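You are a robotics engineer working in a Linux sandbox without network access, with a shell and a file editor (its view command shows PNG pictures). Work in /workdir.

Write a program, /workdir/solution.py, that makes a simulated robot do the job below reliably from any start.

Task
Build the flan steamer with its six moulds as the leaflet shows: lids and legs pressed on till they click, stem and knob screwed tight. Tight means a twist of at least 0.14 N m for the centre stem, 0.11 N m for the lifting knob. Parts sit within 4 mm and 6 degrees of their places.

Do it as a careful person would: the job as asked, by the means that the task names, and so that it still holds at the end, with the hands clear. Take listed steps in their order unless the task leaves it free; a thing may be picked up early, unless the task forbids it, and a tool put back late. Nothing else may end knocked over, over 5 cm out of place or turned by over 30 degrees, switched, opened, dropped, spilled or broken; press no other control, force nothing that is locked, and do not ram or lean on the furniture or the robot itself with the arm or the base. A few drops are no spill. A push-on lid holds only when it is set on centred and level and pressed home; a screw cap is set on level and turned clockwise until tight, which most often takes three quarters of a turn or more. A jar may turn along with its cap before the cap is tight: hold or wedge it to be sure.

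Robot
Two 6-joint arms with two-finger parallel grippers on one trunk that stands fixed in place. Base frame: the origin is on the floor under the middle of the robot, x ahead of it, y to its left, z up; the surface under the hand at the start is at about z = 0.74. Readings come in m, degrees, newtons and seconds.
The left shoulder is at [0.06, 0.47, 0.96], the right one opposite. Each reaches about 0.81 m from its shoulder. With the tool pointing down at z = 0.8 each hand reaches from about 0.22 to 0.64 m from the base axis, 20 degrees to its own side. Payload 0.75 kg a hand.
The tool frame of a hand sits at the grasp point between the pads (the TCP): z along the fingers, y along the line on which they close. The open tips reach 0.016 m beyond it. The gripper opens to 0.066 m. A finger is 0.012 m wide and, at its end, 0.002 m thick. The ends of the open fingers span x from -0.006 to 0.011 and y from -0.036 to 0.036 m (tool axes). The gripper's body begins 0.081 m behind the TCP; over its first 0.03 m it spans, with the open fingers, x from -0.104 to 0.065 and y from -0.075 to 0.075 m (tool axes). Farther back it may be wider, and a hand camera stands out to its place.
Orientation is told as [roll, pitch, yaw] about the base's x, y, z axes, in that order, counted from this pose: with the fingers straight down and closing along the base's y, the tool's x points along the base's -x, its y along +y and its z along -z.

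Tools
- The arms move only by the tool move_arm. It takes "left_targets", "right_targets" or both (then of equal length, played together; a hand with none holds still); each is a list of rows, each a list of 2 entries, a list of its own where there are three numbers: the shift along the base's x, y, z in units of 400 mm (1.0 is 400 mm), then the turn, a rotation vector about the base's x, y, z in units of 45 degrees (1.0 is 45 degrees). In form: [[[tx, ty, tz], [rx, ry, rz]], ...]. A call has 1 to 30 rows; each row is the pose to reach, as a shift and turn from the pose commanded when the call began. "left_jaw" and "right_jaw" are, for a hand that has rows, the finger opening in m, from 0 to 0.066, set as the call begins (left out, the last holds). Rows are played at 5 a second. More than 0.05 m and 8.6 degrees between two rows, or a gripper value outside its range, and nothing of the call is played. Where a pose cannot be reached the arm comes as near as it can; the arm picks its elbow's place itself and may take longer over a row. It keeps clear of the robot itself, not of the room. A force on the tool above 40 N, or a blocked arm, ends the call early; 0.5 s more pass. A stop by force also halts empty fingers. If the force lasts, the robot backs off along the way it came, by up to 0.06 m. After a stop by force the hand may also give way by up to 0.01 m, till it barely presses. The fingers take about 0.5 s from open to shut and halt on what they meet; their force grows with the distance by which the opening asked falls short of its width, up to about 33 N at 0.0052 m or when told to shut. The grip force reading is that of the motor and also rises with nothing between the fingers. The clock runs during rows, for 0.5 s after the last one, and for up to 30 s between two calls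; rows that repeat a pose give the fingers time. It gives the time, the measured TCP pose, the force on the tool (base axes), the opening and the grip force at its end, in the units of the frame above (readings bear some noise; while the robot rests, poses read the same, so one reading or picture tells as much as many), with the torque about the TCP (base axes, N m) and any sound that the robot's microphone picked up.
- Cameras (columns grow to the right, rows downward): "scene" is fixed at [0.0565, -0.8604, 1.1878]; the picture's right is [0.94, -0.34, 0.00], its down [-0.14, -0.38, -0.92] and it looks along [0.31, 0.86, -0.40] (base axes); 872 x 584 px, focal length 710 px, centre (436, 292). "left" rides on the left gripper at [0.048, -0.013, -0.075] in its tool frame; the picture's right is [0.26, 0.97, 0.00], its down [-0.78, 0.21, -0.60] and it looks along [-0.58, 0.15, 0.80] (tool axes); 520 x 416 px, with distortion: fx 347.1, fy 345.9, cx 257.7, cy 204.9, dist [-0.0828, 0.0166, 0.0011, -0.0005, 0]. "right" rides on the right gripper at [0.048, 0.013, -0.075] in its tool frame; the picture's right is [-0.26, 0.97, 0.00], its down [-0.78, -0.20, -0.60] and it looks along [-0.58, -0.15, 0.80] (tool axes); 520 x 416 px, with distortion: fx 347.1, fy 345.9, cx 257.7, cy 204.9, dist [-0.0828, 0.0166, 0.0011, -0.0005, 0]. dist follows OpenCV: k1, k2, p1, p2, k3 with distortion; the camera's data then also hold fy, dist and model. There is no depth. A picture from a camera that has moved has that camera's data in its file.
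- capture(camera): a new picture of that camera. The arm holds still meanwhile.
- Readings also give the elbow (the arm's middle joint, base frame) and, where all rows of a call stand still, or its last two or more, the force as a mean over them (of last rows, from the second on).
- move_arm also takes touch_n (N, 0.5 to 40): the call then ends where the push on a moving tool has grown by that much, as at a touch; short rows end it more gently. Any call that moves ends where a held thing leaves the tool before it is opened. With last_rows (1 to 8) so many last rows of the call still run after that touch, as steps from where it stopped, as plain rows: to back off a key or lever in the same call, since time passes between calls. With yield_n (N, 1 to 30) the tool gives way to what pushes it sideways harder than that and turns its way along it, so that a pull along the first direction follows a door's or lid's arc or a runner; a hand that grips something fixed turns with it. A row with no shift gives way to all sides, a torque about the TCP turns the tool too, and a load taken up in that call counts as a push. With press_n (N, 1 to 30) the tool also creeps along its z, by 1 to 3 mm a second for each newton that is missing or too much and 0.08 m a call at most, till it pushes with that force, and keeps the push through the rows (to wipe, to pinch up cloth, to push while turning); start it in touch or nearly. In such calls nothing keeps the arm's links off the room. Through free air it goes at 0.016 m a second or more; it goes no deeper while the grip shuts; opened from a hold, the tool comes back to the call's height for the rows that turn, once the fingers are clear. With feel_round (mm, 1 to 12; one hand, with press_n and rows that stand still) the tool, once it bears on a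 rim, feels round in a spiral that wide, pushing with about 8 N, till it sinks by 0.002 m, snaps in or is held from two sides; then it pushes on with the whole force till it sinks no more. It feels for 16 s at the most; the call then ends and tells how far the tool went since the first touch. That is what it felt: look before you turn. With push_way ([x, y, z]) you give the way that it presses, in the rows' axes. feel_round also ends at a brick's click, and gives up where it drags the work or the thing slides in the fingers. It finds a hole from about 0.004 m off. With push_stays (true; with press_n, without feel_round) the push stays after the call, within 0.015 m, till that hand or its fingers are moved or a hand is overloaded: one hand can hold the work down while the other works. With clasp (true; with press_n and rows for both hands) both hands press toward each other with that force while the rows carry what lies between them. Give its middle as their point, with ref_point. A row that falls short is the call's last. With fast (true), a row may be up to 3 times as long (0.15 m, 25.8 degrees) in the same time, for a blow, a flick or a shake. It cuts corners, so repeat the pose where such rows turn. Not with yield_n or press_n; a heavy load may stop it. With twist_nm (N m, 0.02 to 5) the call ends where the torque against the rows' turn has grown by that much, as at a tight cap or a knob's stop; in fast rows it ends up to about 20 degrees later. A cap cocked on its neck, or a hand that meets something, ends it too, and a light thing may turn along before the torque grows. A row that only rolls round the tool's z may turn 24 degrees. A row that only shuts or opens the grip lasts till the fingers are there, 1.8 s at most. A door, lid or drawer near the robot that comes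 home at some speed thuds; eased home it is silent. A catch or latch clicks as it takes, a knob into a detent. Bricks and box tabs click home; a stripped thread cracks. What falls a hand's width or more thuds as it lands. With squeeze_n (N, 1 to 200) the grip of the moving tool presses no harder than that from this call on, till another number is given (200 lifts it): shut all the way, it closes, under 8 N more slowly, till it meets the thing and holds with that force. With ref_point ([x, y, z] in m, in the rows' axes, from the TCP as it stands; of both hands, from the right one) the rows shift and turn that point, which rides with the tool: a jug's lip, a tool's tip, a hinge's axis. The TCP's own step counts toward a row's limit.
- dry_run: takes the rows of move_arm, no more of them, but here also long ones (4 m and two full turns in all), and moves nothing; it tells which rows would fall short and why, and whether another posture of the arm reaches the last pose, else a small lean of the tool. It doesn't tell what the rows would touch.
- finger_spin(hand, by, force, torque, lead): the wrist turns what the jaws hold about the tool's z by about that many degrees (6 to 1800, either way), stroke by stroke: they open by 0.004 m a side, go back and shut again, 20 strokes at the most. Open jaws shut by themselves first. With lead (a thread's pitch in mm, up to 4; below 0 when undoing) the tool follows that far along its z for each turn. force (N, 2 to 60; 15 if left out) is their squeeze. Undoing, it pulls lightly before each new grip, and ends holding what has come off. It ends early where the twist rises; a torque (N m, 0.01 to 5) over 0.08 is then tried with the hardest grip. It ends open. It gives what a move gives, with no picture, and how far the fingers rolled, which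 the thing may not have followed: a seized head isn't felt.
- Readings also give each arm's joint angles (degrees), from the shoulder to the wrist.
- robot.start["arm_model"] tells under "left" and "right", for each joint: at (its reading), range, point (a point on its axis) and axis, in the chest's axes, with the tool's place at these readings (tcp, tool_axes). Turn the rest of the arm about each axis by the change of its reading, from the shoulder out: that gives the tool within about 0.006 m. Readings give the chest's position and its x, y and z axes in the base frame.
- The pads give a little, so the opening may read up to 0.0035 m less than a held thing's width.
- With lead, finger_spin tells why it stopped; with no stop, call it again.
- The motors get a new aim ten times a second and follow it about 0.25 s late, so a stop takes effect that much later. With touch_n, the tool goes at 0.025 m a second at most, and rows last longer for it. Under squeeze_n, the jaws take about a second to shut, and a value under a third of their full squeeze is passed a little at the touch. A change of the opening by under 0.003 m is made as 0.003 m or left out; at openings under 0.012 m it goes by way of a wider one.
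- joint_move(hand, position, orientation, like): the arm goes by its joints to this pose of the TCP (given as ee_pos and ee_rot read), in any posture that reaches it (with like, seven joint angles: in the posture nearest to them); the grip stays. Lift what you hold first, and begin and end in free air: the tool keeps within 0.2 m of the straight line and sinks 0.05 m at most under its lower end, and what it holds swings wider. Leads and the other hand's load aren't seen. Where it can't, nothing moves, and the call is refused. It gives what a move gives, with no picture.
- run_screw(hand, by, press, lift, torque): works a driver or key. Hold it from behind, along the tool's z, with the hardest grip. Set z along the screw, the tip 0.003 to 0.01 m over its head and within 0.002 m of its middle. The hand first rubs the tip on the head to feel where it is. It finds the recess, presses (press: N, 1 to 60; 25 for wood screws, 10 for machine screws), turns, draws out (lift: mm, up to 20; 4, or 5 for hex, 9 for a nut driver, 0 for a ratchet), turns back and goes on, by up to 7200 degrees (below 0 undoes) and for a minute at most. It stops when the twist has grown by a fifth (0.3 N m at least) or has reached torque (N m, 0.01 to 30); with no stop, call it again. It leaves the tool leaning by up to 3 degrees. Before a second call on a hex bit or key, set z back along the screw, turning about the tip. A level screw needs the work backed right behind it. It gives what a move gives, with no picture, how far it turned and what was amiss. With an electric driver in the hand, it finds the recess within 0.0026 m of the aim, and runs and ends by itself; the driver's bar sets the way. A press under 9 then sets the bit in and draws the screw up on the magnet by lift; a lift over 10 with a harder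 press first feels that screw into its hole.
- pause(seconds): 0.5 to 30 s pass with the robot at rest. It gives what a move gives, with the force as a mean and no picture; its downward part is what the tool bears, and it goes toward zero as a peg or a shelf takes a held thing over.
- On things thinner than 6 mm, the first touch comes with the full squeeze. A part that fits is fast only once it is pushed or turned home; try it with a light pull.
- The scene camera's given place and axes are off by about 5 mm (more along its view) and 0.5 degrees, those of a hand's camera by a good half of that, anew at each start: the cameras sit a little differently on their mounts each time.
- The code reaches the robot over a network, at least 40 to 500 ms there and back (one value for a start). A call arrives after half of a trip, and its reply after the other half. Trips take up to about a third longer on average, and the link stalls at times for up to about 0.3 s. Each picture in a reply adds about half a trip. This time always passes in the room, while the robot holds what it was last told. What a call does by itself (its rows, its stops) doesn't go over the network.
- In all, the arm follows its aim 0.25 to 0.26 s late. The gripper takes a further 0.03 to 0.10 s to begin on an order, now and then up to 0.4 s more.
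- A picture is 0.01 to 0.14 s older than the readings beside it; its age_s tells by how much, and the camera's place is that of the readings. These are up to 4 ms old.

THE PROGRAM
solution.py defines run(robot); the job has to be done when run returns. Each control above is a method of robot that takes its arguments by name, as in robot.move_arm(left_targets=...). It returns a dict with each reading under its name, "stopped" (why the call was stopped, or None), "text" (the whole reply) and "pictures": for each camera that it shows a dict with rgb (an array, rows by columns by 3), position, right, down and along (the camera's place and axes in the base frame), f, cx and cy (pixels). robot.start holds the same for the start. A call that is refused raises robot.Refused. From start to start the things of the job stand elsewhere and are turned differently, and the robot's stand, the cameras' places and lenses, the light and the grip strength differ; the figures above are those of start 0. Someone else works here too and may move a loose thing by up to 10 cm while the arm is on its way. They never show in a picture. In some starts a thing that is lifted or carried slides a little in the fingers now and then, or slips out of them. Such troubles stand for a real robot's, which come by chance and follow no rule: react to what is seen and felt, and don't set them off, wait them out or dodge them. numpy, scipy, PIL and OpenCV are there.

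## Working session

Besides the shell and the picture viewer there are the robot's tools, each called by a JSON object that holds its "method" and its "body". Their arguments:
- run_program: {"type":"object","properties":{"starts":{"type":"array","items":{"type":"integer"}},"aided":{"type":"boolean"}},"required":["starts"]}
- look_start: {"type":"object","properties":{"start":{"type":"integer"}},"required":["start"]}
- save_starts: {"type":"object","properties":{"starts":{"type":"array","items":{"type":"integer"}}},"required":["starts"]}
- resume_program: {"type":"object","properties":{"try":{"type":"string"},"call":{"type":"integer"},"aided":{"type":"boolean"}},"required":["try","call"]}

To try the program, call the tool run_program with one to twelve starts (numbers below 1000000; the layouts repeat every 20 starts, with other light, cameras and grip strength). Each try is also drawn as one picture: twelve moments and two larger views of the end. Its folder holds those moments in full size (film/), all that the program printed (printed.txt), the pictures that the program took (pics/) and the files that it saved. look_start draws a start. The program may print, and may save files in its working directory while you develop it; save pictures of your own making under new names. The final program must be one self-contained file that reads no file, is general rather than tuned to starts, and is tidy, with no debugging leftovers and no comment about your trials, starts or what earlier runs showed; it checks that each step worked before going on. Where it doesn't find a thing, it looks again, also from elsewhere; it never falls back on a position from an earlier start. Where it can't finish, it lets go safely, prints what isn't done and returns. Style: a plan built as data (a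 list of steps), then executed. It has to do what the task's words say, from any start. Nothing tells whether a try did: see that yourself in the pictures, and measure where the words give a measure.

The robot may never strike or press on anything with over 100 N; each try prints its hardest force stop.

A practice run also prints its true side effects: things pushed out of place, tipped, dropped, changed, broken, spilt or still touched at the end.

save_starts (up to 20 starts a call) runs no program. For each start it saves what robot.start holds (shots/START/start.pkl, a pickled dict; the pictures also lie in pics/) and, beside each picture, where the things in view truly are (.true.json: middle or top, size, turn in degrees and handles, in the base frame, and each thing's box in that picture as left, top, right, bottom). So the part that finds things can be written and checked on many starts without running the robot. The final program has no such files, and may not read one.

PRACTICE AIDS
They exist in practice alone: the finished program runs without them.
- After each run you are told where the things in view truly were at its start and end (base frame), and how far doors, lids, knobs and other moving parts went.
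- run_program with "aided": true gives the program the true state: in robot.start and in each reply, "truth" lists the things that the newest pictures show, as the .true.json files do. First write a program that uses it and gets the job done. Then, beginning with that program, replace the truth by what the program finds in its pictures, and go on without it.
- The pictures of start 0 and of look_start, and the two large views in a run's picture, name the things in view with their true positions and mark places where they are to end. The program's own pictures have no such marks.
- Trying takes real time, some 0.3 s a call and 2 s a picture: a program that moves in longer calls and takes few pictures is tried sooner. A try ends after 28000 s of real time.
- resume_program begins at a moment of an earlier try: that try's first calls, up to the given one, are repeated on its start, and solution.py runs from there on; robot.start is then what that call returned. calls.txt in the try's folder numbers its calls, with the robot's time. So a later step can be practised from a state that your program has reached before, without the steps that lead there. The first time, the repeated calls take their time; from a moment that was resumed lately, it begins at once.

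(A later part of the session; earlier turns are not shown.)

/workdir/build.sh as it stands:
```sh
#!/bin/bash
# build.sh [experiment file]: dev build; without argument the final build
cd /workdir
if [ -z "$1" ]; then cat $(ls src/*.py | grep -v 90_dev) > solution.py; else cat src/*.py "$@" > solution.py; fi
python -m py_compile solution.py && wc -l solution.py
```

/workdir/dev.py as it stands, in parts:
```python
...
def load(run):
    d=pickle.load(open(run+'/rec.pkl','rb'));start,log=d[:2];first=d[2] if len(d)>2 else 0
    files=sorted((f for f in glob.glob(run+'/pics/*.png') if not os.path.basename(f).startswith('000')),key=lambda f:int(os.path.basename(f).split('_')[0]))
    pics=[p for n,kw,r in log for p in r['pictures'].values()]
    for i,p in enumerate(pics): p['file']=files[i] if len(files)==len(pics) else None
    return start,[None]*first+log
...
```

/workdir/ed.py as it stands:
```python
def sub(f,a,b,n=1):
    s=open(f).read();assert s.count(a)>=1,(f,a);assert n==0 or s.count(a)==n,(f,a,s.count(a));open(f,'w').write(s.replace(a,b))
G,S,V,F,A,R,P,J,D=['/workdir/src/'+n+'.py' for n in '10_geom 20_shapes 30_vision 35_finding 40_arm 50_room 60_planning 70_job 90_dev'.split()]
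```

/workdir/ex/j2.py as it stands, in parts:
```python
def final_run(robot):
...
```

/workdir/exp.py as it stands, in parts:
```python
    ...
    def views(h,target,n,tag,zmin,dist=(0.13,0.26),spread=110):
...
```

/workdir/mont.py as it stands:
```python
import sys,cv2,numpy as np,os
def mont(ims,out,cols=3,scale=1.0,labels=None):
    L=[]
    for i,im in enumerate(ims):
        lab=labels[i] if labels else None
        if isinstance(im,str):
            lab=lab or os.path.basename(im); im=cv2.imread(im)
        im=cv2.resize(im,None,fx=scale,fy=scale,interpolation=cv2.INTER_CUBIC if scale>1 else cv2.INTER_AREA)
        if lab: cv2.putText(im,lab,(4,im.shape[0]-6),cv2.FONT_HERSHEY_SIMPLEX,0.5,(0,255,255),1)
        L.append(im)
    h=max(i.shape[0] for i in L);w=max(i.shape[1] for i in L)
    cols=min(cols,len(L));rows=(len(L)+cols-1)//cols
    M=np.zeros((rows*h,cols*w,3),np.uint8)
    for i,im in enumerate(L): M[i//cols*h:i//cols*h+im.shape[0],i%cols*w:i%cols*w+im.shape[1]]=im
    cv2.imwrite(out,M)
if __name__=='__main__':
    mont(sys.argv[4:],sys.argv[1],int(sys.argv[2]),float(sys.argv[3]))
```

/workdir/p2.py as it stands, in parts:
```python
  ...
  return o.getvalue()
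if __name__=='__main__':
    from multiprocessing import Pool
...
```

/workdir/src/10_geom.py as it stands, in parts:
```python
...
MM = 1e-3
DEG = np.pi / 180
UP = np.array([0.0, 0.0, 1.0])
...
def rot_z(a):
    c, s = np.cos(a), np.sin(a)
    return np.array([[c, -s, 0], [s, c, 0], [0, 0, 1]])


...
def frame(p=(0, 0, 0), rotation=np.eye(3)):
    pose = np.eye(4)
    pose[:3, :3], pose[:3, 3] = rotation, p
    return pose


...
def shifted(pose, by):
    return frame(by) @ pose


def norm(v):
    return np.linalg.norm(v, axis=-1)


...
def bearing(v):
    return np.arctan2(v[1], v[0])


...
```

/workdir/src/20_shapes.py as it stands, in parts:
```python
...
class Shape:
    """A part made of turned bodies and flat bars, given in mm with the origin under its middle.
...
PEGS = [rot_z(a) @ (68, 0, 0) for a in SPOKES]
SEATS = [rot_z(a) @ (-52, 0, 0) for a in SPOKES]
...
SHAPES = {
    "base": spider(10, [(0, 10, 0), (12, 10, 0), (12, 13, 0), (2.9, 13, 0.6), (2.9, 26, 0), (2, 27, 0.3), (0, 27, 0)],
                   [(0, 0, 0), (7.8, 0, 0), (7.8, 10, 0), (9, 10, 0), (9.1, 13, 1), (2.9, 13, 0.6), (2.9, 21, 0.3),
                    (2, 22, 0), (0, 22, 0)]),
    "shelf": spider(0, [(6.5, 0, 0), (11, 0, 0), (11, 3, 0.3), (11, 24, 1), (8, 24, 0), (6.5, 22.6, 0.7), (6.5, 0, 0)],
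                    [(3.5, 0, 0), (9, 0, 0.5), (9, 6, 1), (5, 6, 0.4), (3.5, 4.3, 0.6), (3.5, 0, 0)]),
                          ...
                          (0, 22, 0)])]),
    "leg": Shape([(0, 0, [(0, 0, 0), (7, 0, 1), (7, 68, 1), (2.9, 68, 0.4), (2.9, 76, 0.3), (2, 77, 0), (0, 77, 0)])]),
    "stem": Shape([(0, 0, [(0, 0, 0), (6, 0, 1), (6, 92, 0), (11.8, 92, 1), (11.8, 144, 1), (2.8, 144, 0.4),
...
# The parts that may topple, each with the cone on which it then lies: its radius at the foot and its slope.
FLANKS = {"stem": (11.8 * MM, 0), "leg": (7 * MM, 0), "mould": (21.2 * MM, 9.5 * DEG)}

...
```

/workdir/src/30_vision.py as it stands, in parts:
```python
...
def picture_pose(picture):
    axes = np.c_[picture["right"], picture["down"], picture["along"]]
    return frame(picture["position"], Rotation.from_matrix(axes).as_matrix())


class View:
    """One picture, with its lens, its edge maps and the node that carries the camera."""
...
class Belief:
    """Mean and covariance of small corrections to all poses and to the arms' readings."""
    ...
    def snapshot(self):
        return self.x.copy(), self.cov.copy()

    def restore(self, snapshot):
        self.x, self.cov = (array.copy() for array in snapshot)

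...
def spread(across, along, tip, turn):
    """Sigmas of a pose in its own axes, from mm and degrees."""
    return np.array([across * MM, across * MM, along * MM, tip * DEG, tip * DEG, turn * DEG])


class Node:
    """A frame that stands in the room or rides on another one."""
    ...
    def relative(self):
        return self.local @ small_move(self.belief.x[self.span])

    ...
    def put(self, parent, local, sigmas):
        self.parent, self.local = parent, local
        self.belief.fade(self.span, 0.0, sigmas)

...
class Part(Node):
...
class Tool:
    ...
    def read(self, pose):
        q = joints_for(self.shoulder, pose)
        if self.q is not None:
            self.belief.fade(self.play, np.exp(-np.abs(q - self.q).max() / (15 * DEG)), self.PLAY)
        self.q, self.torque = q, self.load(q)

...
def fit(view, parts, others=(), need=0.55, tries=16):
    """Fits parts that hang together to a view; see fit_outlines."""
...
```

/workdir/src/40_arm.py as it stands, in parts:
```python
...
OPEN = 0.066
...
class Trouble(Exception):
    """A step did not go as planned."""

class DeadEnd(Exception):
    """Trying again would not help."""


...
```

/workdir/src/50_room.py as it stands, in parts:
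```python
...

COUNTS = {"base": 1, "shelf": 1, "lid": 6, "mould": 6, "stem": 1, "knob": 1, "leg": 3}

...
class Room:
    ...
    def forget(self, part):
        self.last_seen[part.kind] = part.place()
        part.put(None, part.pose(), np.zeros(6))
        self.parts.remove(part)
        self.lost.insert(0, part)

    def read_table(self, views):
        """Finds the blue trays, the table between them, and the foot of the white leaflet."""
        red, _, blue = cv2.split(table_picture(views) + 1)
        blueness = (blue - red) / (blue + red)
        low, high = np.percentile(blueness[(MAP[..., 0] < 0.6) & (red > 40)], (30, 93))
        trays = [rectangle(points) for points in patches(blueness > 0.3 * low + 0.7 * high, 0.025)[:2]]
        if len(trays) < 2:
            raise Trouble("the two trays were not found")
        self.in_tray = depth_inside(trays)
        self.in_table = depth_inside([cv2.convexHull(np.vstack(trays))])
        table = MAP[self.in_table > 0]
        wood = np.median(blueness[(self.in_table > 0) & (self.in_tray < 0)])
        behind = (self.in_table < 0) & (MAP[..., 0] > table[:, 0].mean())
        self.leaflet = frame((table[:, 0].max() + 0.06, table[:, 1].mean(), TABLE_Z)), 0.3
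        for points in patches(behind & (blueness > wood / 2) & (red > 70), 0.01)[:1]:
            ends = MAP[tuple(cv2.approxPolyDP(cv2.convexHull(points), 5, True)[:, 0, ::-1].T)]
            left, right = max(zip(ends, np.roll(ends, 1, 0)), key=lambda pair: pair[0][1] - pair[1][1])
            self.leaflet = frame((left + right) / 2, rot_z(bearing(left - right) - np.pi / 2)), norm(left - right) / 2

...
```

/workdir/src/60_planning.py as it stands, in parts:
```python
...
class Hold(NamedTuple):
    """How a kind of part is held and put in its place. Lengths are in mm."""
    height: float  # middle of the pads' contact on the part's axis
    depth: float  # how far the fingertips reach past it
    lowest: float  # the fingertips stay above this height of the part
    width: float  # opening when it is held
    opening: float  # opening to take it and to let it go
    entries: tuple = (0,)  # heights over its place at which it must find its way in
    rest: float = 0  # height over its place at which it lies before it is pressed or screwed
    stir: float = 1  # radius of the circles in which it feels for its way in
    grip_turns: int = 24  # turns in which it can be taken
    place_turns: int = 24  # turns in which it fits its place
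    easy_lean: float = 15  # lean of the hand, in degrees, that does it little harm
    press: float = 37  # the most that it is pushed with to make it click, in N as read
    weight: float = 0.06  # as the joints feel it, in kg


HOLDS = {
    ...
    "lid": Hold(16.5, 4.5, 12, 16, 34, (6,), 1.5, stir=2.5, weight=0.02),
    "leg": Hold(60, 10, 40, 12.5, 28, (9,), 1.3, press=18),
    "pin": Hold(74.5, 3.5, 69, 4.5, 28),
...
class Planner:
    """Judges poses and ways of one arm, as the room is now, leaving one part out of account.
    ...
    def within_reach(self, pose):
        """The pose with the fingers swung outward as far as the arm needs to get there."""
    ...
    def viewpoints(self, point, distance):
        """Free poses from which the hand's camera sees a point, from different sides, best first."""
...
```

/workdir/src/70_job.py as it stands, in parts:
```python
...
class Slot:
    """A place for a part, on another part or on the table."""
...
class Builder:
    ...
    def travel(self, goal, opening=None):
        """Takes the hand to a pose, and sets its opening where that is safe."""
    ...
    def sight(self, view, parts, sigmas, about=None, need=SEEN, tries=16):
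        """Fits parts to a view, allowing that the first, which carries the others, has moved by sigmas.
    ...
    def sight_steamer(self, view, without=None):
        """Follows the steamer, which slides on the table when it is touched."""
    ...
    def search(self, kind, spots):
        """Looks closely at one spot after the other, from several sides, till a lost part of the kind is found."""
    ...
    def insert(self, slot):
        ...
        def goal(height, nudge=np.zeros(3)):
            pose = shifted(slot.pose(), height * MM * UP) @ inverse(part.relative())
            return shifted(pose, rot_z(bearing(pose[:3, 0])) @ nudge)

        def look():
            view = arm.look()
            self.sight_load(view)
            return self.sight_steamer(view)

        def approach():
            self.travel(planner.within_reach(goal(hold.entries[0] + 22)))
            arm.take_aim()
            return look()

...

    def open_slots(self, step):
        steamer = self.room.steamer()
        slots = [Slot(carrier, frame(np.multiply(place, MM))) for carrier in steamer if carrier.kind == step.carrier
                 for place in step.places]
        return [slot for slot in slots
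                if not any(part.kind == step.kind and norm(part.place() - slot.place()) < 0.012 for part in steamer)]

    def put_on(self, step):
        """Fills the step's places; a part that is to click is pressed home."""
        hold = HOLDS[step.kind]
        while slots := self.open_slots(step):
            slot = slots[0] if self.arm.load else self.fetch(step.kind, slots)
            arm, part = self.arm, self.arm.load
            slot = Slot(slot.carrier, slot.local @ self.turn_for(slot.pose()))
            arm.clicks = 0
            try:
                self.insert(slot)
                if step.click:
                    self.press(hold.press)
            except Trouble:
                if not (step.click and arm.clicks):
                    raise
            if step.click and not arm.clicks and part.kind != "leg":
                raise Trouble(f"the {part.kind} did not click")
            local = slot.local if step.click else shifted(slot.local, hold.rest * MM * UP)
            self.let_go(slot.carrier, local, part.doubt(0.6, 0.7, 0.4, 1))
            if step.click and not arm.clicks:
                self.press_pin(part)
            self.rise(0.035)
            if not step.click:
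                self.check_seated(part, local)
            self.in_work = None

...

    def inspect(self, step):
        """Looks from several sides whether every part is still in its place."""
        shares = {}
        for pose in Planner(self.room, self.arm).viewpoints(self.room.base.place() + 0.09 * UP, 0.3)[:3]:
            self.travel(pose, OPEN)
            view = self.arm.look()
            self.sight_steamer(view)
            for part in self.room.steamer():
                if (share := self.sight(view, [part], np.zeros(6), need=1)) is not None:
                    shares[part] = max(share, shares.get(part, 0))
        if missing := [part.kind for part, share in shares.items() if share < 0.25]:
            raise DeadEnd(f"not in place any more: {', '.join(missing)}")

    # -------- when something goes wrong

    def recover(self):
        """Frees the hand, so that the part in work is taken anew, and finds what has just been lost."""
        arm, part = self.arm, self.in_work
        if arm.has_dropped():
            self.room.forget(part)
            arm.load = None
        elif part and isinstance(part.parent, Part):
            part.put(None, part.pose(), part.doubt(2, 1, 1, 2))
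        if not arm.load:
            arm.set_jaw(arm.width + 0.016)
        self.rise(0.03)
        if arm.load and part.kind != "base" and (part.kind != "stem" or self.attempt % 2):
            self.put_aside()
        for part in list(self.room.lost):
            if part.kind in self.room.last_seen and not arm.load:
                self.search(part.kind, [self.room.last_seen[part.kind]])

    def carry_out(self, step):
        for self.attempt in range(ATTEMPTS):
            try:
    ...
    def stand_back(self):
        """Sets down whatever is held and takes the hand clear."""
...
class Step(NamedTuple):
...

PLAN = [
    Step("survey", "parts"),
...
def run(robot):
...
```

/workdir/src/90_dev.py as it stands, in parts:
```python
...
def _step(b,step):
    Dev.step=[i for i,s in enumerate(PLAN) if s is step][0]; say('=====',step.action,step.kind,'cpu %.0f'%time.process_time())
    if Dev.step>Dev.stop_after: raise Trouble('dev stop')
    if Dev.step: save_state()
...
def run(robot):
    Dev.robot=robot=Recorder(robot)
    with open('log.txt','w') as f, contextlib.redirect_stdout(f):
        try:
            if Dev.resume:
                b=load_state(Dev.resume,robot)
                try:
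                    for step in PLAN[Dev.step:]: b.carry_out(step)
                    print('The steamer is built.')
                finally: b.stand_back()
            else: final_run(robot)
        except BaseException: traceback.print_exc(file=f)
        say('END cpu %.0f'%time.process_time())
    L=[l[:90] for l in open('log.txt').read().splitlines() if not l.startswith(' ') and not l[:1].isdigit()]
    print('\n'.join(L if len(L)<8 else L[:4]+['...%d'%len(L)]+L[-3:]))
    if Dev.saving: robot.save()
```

```bash
cd /workdir; cat > e1.py <<'E'
from dev import *
def measure(run,x,y,yaw):
    B=Belief();Z=np.zeros(6)
    def add(kind,parent,p):
        q=Part(B,kind,np.eye(4),Z);q.put(parent,frame(np.multiply(p,MM)),spread(.4,.3,.2,.001));parts.append(q);return q
    base=Part(B,'base',frame((x,y,.74),rot_z((yaw+90)*DEG)),spread(.3,.1,.01,.5));parts=[base]
    shelf=add('shelf',base,81*UP);stem=add('stem',base,14.4*UP)
    for s in SEATS:
        add('lid',add('mould',base,s+13.6*UP),36*UP);add('lid',add('mould',shelf,s+3.6*UP),36*UP)
    for p in PEGS: add('leg',base,p+13*UP)
    knob=add('knob',stem,147*UP);views=[]
    for f in sorted(glob.glob(run+'/pics/*.png'),key=lambda f:int(os.path.basename(f).split('_')[0]))[-3:]:
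        pic=json.load(open(f[:-4]+'.json'));pic['rgb']=cv2.imread(f)[...,::-1].copy()
        cam=Node(B,Node(B,None,picture_pose(pic),Z),np.eye(4),spread(8,8,3,3));v=View(pic,cam,0)
        if (fit(v,parts[:-1],parts,.4,300) or 0)>.4: views.append(v)
    known=B.snapshot();res=[]
    for t in range(0,45,5):
        knob.put(stem,frame(.147*UP,rot_z(t*DEG)),spread(.5,3,.5,3))
        sh=[fit(v,[knob],parts,.3,30) or 0 for v in views];res.append((np.mean(sh),knob.relative()));B.restore(known)
    sh,rel=max(res,key=lambda r:r[0])
    worst=min((max(s),p.kind) for p in parts[:-1] if (s:=[r for v in views if (r:=fit(v,[p],parts,1.1,1)) is not None]))
    row=[]
    for d in (0,8,15,22):
        knob.put(stem,rel@frame(rotation=rot_z(d*DEG)),Z);row.append(max(fit(v,[knob],parts,1.1,1) or 0 for v in views))
    print(run[-3:],len(views),'knob share %.2f'%sh,'off',mm(rel[:3,3]-.147*UP),'worst other %.2f %s'%worst,'share at turn error 0/8/15/22:',np.round(row,2).tolist(),flush=True)
E={146:(.36,-.021,-91),147:(.298,-.017,-91),148:(.358,.025,-93),149:(.3,-.027,-91),150:(.299,-.022,-90),151:(.311,-.023,-89),152:(.301,-.049,-90),153:(.305,-.024,-89),154:(.297,-.025,-95),155:(.305,-.025,-91),156:(.361,-.047,-90),157:(.358,.027,-88)}
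if __name__=='__main__':
    for s,e in E.items(): measure('runs/066_start%d'%s,*e)
E
time python e1.py
```

```text
146 3 knob share 0.80 off [ 0.1 -0.  -1.1] worst other 0.67 leg share at turn error 0/8/15/22: [0.84, 0.69, 0.46, 0.36]
147 3 knob share 0.83 off [ 0.  -0.2 -1.3] worst other 0.48 leg share at turn error 0/8/15/22: [0.87, 0.79, 0.46, 0.4]
148 3 knob share 0.75 off [ 0.1  0.2 -1.2] worst other 0.49 leg share at turn error 0/8/15/22: [0.78, 0.56, 0.38, 0.33]
149 3 knob share 0.75 off [ 0.1  0.  -0.9] worst other 0.59 leg share at turn error 0/8/15/22: [0.78, 0.57, 0.33, 0.25]
150 3 knob share 0.80 off [ 0.3 -0.1 -1.3] worst other 0.56 leg share at turn error 0/8/15/22: [0.84, 0.59, 0.42, 0.32]
151 3 knob share 0.82 off [ 0.2  0.1 -0.9] worst other 0.65 base share at turn error 0/8/15/22: [0.81, 0.65, 0.4, 0.29]
152 3 knob share 0.82 off [ 0.3 -0.2 -1. ] worst other 0.46 leg share at turn error 0/8/15/22: [0.85, 0.61, 0.4, 0.34]
153 3 knob share 0.82 off [ 0.3 -0.1 -1.2] worst other 0.45 leg share at turn error 0/8/15/22: [0.86, 0.69, 0.42, 0.37]
154 3 knob share 0.85 off [ 0.4 -0.1 -0.7] worst other 0.59 stem share at turn error 0/8/15/22: [0.87, 0.65, 0.4, 0.32]
155 3 knob share 0.79 off [ 0.2 -0.4 -1.2] worst other 0.29 leg share at turn error 0/8/15/22: [0.85, 0.59, 0.41, 0.33]
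156 3 knob share 0.80 off [ 0.3 -0.3 -0.9] worst other 0.58 leg share at turn error 0/8/15/22: [0.83, 0.58, 0.38, 0.35]
157 3 knob share 0.81 off [ 0.1  0.4 -1.2] worst other 0.53 stem share at turn error 0/8/15/22: [0.9, 0.74, 0.47, 0.36]
real	3m8.608s
user	5m37.967s
sys	0m12.235s
```

```bash
cd /workdir
sed -n '/===== inspect/,$p' runs/053_start127/log.txt | grep "sight" | awk '{printf "%s:%s ", $4,$7} $4=="base" && $5>1 {printf "\n"}' | cut -c1-330; for s in 124 126 129 133; do sed -n '/===== inspect/,$p' runs/053_start$s/log.txt | grep "sight lid" | awk '{printf "%s ", $7} END {print ""}'; done
```

```text
base:0.47 
base:0.47 
base:0.48 
base:0.46 shelf:0.55 lid:0.73 lid:0.62 lid:0.09 lid:0.78 lid:0.74 lid:0.71 mould:None mould:None mould:None mould:None mould:None mould:None stem:0.39 knob:0.80 leg:None leg:0.63 leg:None base:0.55 
base:0.55 
base:0.54 
base:0.57 shelf:0.56 lid:0.56 lid:0.74 lid:0.21 lid:0.79 lid:0.72 lid:0.83 mould:None mould:None mould:None mould:None mould:None mould:None stem:0.37 knob:0.74 leg:None leg:0.56 leg:0.68 base:0.52 
base:0.52 
base:0.52 
base:0.60 shelf:0.49 lid:0.76 lid:0.75 lid:0.14 lid:0.81 lid:0.48 lid:0.78 mould:None mould:None mould:None mould:None mould:None mould:None stem:0.31 knob:0.76 leg:0.53 leg:0.49 leg:None 
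0.77 0.74 0.83 0.79 0.67 0.81 0.89 0.54 0.87 0.82 0.83 0.73 0.84 0.69 0.84 0.78 0.80 0.70 
0.73 0.67 0.48 0.80 0.54 0.80 0.81 0.71 0.94 0.81 0.46 0.78 0.79 0.72 0.85 0.77 0.79 0.69 
0.88 0.78 0.78 0.71 0.59 0.83 0.78 0.55 0.80 0.83 0.66 0.80 0.84 0.78 0.63 0.77 0.82 0.78 
0.65 0.81 0.72 0.81 0.75 0.70 0.87 0.54 0.85 0.80 0.84 0.79 0.72 0.64 0.80 0.83 0.73 0.75 
```

```bash
cd /workdir; for s in 118 119 124 125 126 128 129 130 131 132 133; do sed -n '/===== inspect/,$p' runs/053_start$s/log.txt | grep "sight shelf" | awk '{printf "%s ", $7} END {printf "| "}'; done; echo
python - <<'E'
from ed import *
sub(S,'''    "leg": Shape(''','''    "pot": Shape([(0, 0, [(0, 0, 0), (20, 0, 0), (21.7, 3, 0.4), (27, 36, 0), (30.5, 36, 0.8), (30.5, 44, 1),
                          (8.5, 46, 0.5), (9, 56.5, 0.6), (7.5, 58, 0), (0, 58, 0)])]),  # a mould with its lid on
    "leg": Shape(''')
sub(S,'''"mould": (21.2 * MM, 9.5 * DEG)}''','''"mould": (21.2 * MM, 9.5 * DEG), "pot": (21 * MM, 14 * DEG)}''')
sub(R,'''"knob": 1, "leg": 3}''','''"knob": 1, "leg": 3, "pot": 0}''')
sub(R,'''    def read_table(self''','''    def forget_mould(self, top):
        """Forgets a mould, given itself or the lid on it; with the lid it is a pot from now on."""
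        if top.kind == "lid":
            self.parts.remove(top)
            top = top.parent
            top.kind, top.shape = "pot", SHAPES["pot"]
        self.forget(top)

    def read_table(self''')
sub(A,'''class DeadEnd(Exception):''','''class Setback(Exception):
    """Steps that were done have come undone."""


class DeadEnd(Exception):''')
sub(P,'''    weight: float = 0.06  # as the joints feel it, in kg
''','''    weight: float = 0.06  # as the joints feel it, in kg
    swerve: float = 0  # how far outside its place it comes down, to pass the knob
''')
sub(P,'''    "leg": Hold(''','''    "pot": Hold(40, 10, 10, 60, 66, (6.5,), stir=0, easy_lean=30, weight=0.14, swerve=12),
    "leg": Hold(''')
sub(J,'''            self.travel(planner.within_reach(goal(hold.entries[0] + 22)))
''','''            outward = rot_z(bearing(slot.place() - self.room.base.place())) @ (hold.swerve * MM, 0, 0)
            self.travel(planner.within_reach(shifted(goal(hold.entries[0] + 22), outward)))
''')
s=open(J).read()
a=s.index('    def open_slots(');b=s.index('    def put_on(')
s=s[:a]+'''    def open_slots(self, step):
        """The step's empty places, as long as there are parts for them."""
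        room, steamer = self.room, self.room.steamer()
        if not any(part.kind == step.kind and part not in steamer for part in room.parts + room.lost):
            return []
        slots = [Slot(carrier, frame(np.multiply(place, MM))) for carrier in steamer if carrier.kind == step.carrier
                 for place in step.places]
        return [slot for slot in slots if not any(
            part.parent is slot.carrier and norm(part.place() - slot.place()) < 0.012 for part in steamer)]

'''+s[b:]
a=s.index('    def inspect(');b=s.index('    # -------- when something goes wrong')
s=s[:a]+'''    def inspect(self, step=None):
        """Looks from several sides whether the moulds on the shelf, which nothing holds down, are still there."""
        room, shares = self.room, {}
        shelf = next(part for part in room.parts + room.lost if part.kind == "shelf")
        tops = [next((lid for lid in room.parts if lid.parent is mould), mould)
                for mould in room.parts if mould.parent is shelf]
        for pose in Planner(room, self.arm).viewpoints(room.base.place() + 0.09 * UP, 0.3)[:3] if tops else ():
            self.travel(pose, OPEN)
            view = self.arm.look()
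            self.sight_steamer(view)
            for top in tops if (self.sight(view, [shelf], np.zeros(6), need=1) or 0) > 0.3 else ():
                if (share := self.sight(view, [top], np.zeros(6), need=1)) is not None:
                    shares[top] = max(share, shares.get(top, 0))
        if len(shares) < len(tops):
            raise Trouble("the moulds on the shelf were not seen")
        if fallen := [top for top in tops if shares[top] < 0.4]:
            for top in fallen:
                room.forget_mould(top)
            raise Setback("a mould is no longer on the shelf")

'''+s[b:]
open(J,'w').write(s)
sub(J,'''        """Frees the hand, so that the part in work is taken anew, and finds what has just been lost."""''','''        """Frees the hand, so that the part in work is taken anew, and finds what has just been lost.
        If the trouble lasts, it checks what has been built."""''')
sub(J,'''                self.search(part.kind, [self.room.last_seen[part.kind]])
''','''                self.search(part.kind, [self.room.last_seen[part.kind]])
        if self.attempt % 3 == 1 and not arm.load:
            self.inspect()
''')
s=open(J).read()
a=s.index('PLAN = [')
s=s[:a]+'''LOWER_TIER = [
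    Step("survey", "parts"),
    Step("set_up", "base"),
    Step("put_on", "mould", "base", [seat + 13.6 * UP for seat in SEATS]),
    Step("put_on", "lid", "mould", [36 * UP], click=True),
    Step("put_on", "leg", "base", [peg + 13 * UP for peg in PEGS], click=True),
    Step("put_on", "shelf", "base", [81 * UP]),
    Step("put_on", "stem", "base", [14.4 * UP]),
    Step("tighten", "stem", "base", [14.4 * UP], twist=0.14),
]
UPPER_TIER = [
    Step("put_on", "mould", "shelf", [seat + 3.6 * UP for seat in SEATS]),
    Step("put_on", "lid", "mould", [36 * UP], click=True),
    Step("put_on", "knob", "stem", [147 * UP]),
    Step("tighten", "knob", "stem", [147 * UP], twist=0.11),
    Step("inspect", "steamer"),
]
PLAN = LOWER_TIER + UPPER_TIER
REPAIR = [UPPER_TIER[0]._replace(kind="pot")] + UPPER_TIER  # after a mould has fallen off the shelf


def run(robot):
    builder, to_do, repairs = Builder(robot), list(PLAN), 0
    try:
        while to_do:
            try:
                builder.carry_out(to_do[0])
                to_do.pop(0)
            except Setback as setback:
                print(f"{to_do[0].action} {to_do[0].kind}: {setback}")
                to_do, repairs = list(REPAIR), repairs + 1
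                if repairs > 3:
                    raise
        print("The steamer is built.")
    except Exception as reason:
        print(f"Stopped: {reason}. Not done:", ", ".join(f"{step.action} {step.kind}" for step in to_do))
    finally:
        builder.stand_back()
'''
open(J,'w').write(s)
sub(D,"Dev.step=[i for i,s in enumerate(PLAN) if s is step][0];","Dev.step=([i for i,s in enumerate(PLAN) if s is step]+[-1])[0];")
sub(D,'''                try:
                    for step in PLAN[Dev.step:]: b.carry_out(step)
                    print('The steamer is built.')
                finally: b.stand_back()
''','''                todo=REPAIR if Dev.step<0 else PLAN[Dev.step:]
                import types
                types.FunctionType(final_run.__code__,{**globals(),'PLAN':todo,'Builder':lambda r:b})(robot)
''')
E
cat > ex/r.py <<'E'
Dev.resume='/workdir/runs/053_start127/state658.pkl'; Dev.limit=3500
E
./build.sh ex/r.py; awk 'length>120' src/[1-7]*.py
```

```text
0.64 0.68 0.64 | 0.63 0.67 0.58 | 0.68 0.68 0.73 | 0.73 0.69 0.69 | 0.69 0.66 0.67 | 0.69 0.64 0.65 | 0.74 0.66 0.74 | 0.67 0.64 0.67 | 0.71 0.70 0.75 | 0.54 0.63 0.61 | 0.70 0.63 0.73 | 
2118 solution.py
```

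{"method": "resume_program", "body": {"try": "053_start127", "call": 658}}

```text
start 127: the program ran to its end; ended at 1523 s after 62 calls; force stops 0; side effects: none; picture: runs/069_start127/film.png
truly, at the start (base frame, m): steamer base middle [0.446, -0.019, 0.753], turned -84.0 degrees; pudding mould middle [0.475, 0.335, 0.765], turned -90.0 degrees; pudding mould middle [0.475, 0.245, 0.765], turned -90.0 degrees; pudding mould middle [0.475, 0.155, 0.765], turned -90.0 degrees; pudding mould middle [0.38, 0.359, 0.765], turned -110.0 degrees; pudding mould middle [0.55, 0.421, 0.761], turned 92.0 degrees; pudding mould middle [0.372, 0.135, 0.765], turned -62.0 degrees; steamer shelf middle [0.44, -0.255, 0.756], turned -90.0 degrees; mould lid middle [0.273, 0.337, 0.755], turned -90.0 degrees; mould lid middle [0.268, -0.222, 0.755], turned 101.0 degrees; mould lid middle [0.273, -0.305, 0.755], turned -90.0 degrees; mould lid middle [0.273, -0.397, 0.755], turned -90.0 degrees; shelf leg middle [0.495, -0.373, 0.782], turned -90.0 degrees; shelf leg middle [0.46, -0.417, 0.782], turned -90.0 degrees; shelf leg middle [0.425, -0.373, 0.782], turned -90.0 degrees; centre stem middle [0.375, -0.417, 0.822], turned -90.0 degrees
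truly, at the end (base frame, m): steamer base middle [0.298, -0.016, 0.753], turned -90.0 degrees; pudding mould middle [0.247, -0.016, 0.774], turned -130.0 degrees; pudding mould middle [0.264, -0.116, 0.766], turned 144.0 degrees; pudding mould middle [0.324, 0.029, 0.845], turned -158.0 degrees; pudding mould middle [0.324, -0.062, 0.774], turned -169.0 degrees; pudding mould middle [0.246, -0.016, 0.845], turned 59.0 degrees; pudding mould middle [0.325, 0.029, 0.774], turned -79.0 degrees; steamer shelf middle [0.298, -0.016, 0.833], turned -90.0 degrees; mould lid middle [0.325, 0.029, 0.8], turned -123.0 degrees; mould lid middle [0.324, 0.029, 0.871], turned -93.0 degrees; mould lid middle [0.246, -0.016, 0.871], turned -152.0 degrees; mould lid middle [0.246, -0.135, 0.772], turned 89.0 degrees; mould lid middle [0.247, -0.016, 0.8], turned -45.0 degrees; mould lid middle [0.324, -0.062, 0.8], turned -104.0 degrees; shelf leg middle [0.264, -0.075, 0.792], turned -46.0 degrees; shelf leg middle [0.367, -0.016, 0.792], turned -34.0 degrees
inspect steamer: a mould is no longer on the shelf
put_on pot: there is no way to take a pot to its place
put_on pot: there is no way to take a pot to its place
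put_on pot: there is no way to take a pot to its place
...14
put_on pot: there is no way to take a pot to its place
put_on pot: there is no way to take a pot to its place
Stopped: 12 attempts failed. Not done: put_on pot, put_on mould, put_on lid, put_on knob,
```

```bash
cd /workdir; ls; ls old old/v66; cat build.sh; wc -l src/*; diff -q solution.py old/v66/solution.py
```

```text
__pycache__
a1.py
a2.py
a3.py
build.sh
dev.py
dr.py
dr2.py
e1.py
ed.py
ex
exp.py
explib.py
f1.py
f2.py
g1.py
g2.py
g3.py
g4.py
g5.py
g6.py
g7.py
h1.py
h2.py
h3.py
k1.py
k2.py
k3.py
k4.py
k5.py
k6.py
k7.py
k8.py
k9.py
kin.py
l1.py
lg.py
mon.sh
mont.py
old
p1.py
p2.py
pics
plot.py
rs.py
runs
s1.py
s2.py
s3.py
s4.py
s5.py
s6.py
s7.py
s8.py
s9.py
shots
show.py
sl.py
sl2.py
solution.py
src
st.py
st2.py
start0
t1.py
tmp
tw.py
u1.py
u2.py
u3.py
u4.py
u5.py
vis0.py
w1.py
y1.py
old:
src1
src2
src3
src4_before
v35
v39
v40
v41
v59
v66

old/v66:
10_geom.py
20_shapes.py
30_vision.py
35_finding.py
40_arm.py
50_room.py
60_planning.py
70_job.py
90_dev.py
solution.py
#!/bin/bash
# build.sh [experiment file]: dev build; without argument the final build
cd /workdir
if [ -z "$1" ]; then cat $(ls src/*.py | grep -v 90_dev) > solution.py; else cat src/*.py "$@" > solution.py; fi
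python -m py_compile solution.py && wc -l solution.py
   133 src/10_geom.py
   129 src/20_shapes.py
   358 src/30_vision.py
   125 src/35_finding.py
   220 src/40_arm.py
   184 src/50_room.py
   196 src/60_planning.py
   660 src/70_job.py
   112 src/90_dev.py
  2117 total
Files solution.py and old/v66/solution.py differ
```

```bash
cd /workdir; ls runs/069_start127; tail -60 runs/069_start127/log.txt | cut -c1-220
```

```text
calls.txt
film
film.png
log.txt
maps.pkl
pics
printed.txt
rec.pkl
solution.py
state658.pkl
state665.pkl
state673.pkl
state681.pkl
state683.pkl
state685.pkl
state693.pkl
state695.pkl
state697.pkl
state705.pkl
state707.pkl
state709.pkl
state717.pkl
v0661.jpg
v0663.jpg
v0665.jpg
v0677.jpg
v0679.jpg
v0681.jpg
v0689.jpg
v0691.jpg
v0693.jpg
v0701.jpg
v0703.jpg
v0705.jpg
v0713.jpg
v0715.jpg
v0717.jpg
 677 1296s    sight base 17 s20.0 0.54 [296.7 -18.3 737.9]
 677 1296s    sight shelf 1 s0.0 0.51 [ 0.2 -0.  81.7]
 677 1296s    sight lid 1 s0.0 0.78 [ 0.1  0.  36. ]
 677 1296s    sight lid 1 s0.0 0.72 [ 0.6  0.1 36.1]
 679 1306s    sight base 17 s2.0 0.61 [296.2 -19.3 737.7]
 679 1306s    sight shelf 1 s0.0 0.61 [ 0.2 -0.  81.7]
 679 1306s    sight lid 1 s0.0 0.78 [ 0.1  0.  36. ]
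 679 1306s    sight lid 1 s0.0 0.78 [ 0.6  0.1 36.2]
 681 1312s    sight base 17 s2.0 0.60 [296.5 -19.1 737.4]
 681 1312s    sight shelf 1 s0.0 0.64 [ 0.2 -0.  81.7]
 681 1312s    sight lid 1 s0.0 0.75 [ 0.2  0.  36. ]
 681 1312s    sight lid 1 s0.0 0.72 [ 0.6  0.1 36.2]
put_on pot: there is no way to take a pot to its place
put_on pot: there is no way to take a pot to its place
put_on pot: there is no way to take a pot to its place
 689 1363s    sight base 17 s2.0 0.58 [296.7 -18.9 737.4]
 689 1363s    sight shelf 1 s0.0 0.60 [ 0.2 -0.  81.7]
 689 1363s    sight lid 1 s0.0 0.79 [ 0.1  0.  36. ]
 689 1363s    sight lid 1 s0.0 0.65 [ 0.6  0.1 36.2]
 691 1368s    sight base 17 s2.0 0.60 [297.4 -19.3 737.6]
 691 1368s    sight shelf 1 s0.0 0.59 [ 0.2 -0.  81.7]
 691 1368s    sight lid 1 s0.0 0.73 [ 0.1  0.  36. ]
 691 1368s    sight lid 1 s0.0 0.78 [ 0.6  0.1 36.2]
 693 1374s    sight base 17 s2.0 0.60 [297.2 -18.4 737.5]
 693 1374s    sight shelf 1 s0.0 0.66 [ 0.2 -0.  81.7]
 693 1374s    sight lid 1 s0.0 0.71 [ 0.1 -0.  36. ]
 693 1374s    sight lid 1 s0.0 0.74 [ 0.6  0.1 36.2]
put_on pot: there is no way to take a pot to its place
put_on pot: there is no way to take a pot to its place
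put_on pot: there is no way to take a pot to its place
 701 1426s    sight base 17 s2.0 0.59 [297.1 -18.9 737.5]
 701 1426s    sight shelf 1 s0.0 0.62 [ 0.2 -0.  81.7]
 701 1426s    sight lid 1 s0.0 0.79 [ 0.1 -0.  36. ]
 701 1426s    sight lid 1 s0.0 0.67 [ 0.6  0.1 36.2]
 703 1431s    sight base 17 s2.0 0.61 [297.7 -19.3 737.7]
 703 1431s    sight shelf 1 s0.0 0.61 [ 0.2 -0.  81.7]
 703 1431s    sight lid 1 s0.0 0.76 [ 0.1 -0.  36. ]
 703 1431s    sight lid 1 s0.0 0.76 [ 0.6  0.1 36.2]
 705 1438s    sight base 17 s2.0 0.60 [297.6 -18.7 737.7]
 705 1438s    sight shelf 1 s0.0 0.65 [ 0.2 -0.  81.7]
 705 1438s    sight lid 1 s0.0 0.75 [ 0.1 -0.  36. ]
 705 1438s    sight lid 1 s0.0 0.76 [ 0.6  0.1 36.2]
put_on pot: there is no way to take a pot to its place
put_on pot: there is no way to take a pot to its place
put_on pot: there is no way to take a pot to its place
 713 1490s    sight base 17 s2.0 0.60 [297.5 -18.9 737.7]
 713 1490s    sight shelf 1 s0.0 0.61 [ 0.2 -0.  81.7]
 713 1490s    sight lid 1 s0.0 0.76 [ 0.1 -0.  36. ]
 713 1490s    sight lid 1 s0.0 0.71 [ 0.6  0.1 36.2]
 715 1495s    sight base 17 s2.0 0.61 [297.9 -19.1 737.9]
 715 1495s    sight shelf 1 s0.0 0.60 [ 0.2 -0.  81.7]
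 715 1495s    sight lid 1 s0.0 0.74 [ 0.1 -0.1 36. ]
 715 1495s    sight lid 1 s0.0 0.79 [ 0.6  0.1 36.2]
 717 1502s    sight base 17 s2.0 0.61 [297.6 -18.7 737.8]
 717 1502s    sight shelf 1 s0.0 0.61 [ 0.2 -0.  81.8]
 717 1502s    sight lid 1 s0.0 0.68 [ 0.1 -0.1 36. ]
 717 1502s    sight lid 1 s0.0 0.76 [ 0.6  0.1 36.2]
put_on pot: there is no way to take a pot to its place
Stopped: 12 attempts failed. Not done: put_on pot, put_on mould, put_on lid, put_on knob, tighten knob, inspect steamer
 720 1523s END cpu 203
```

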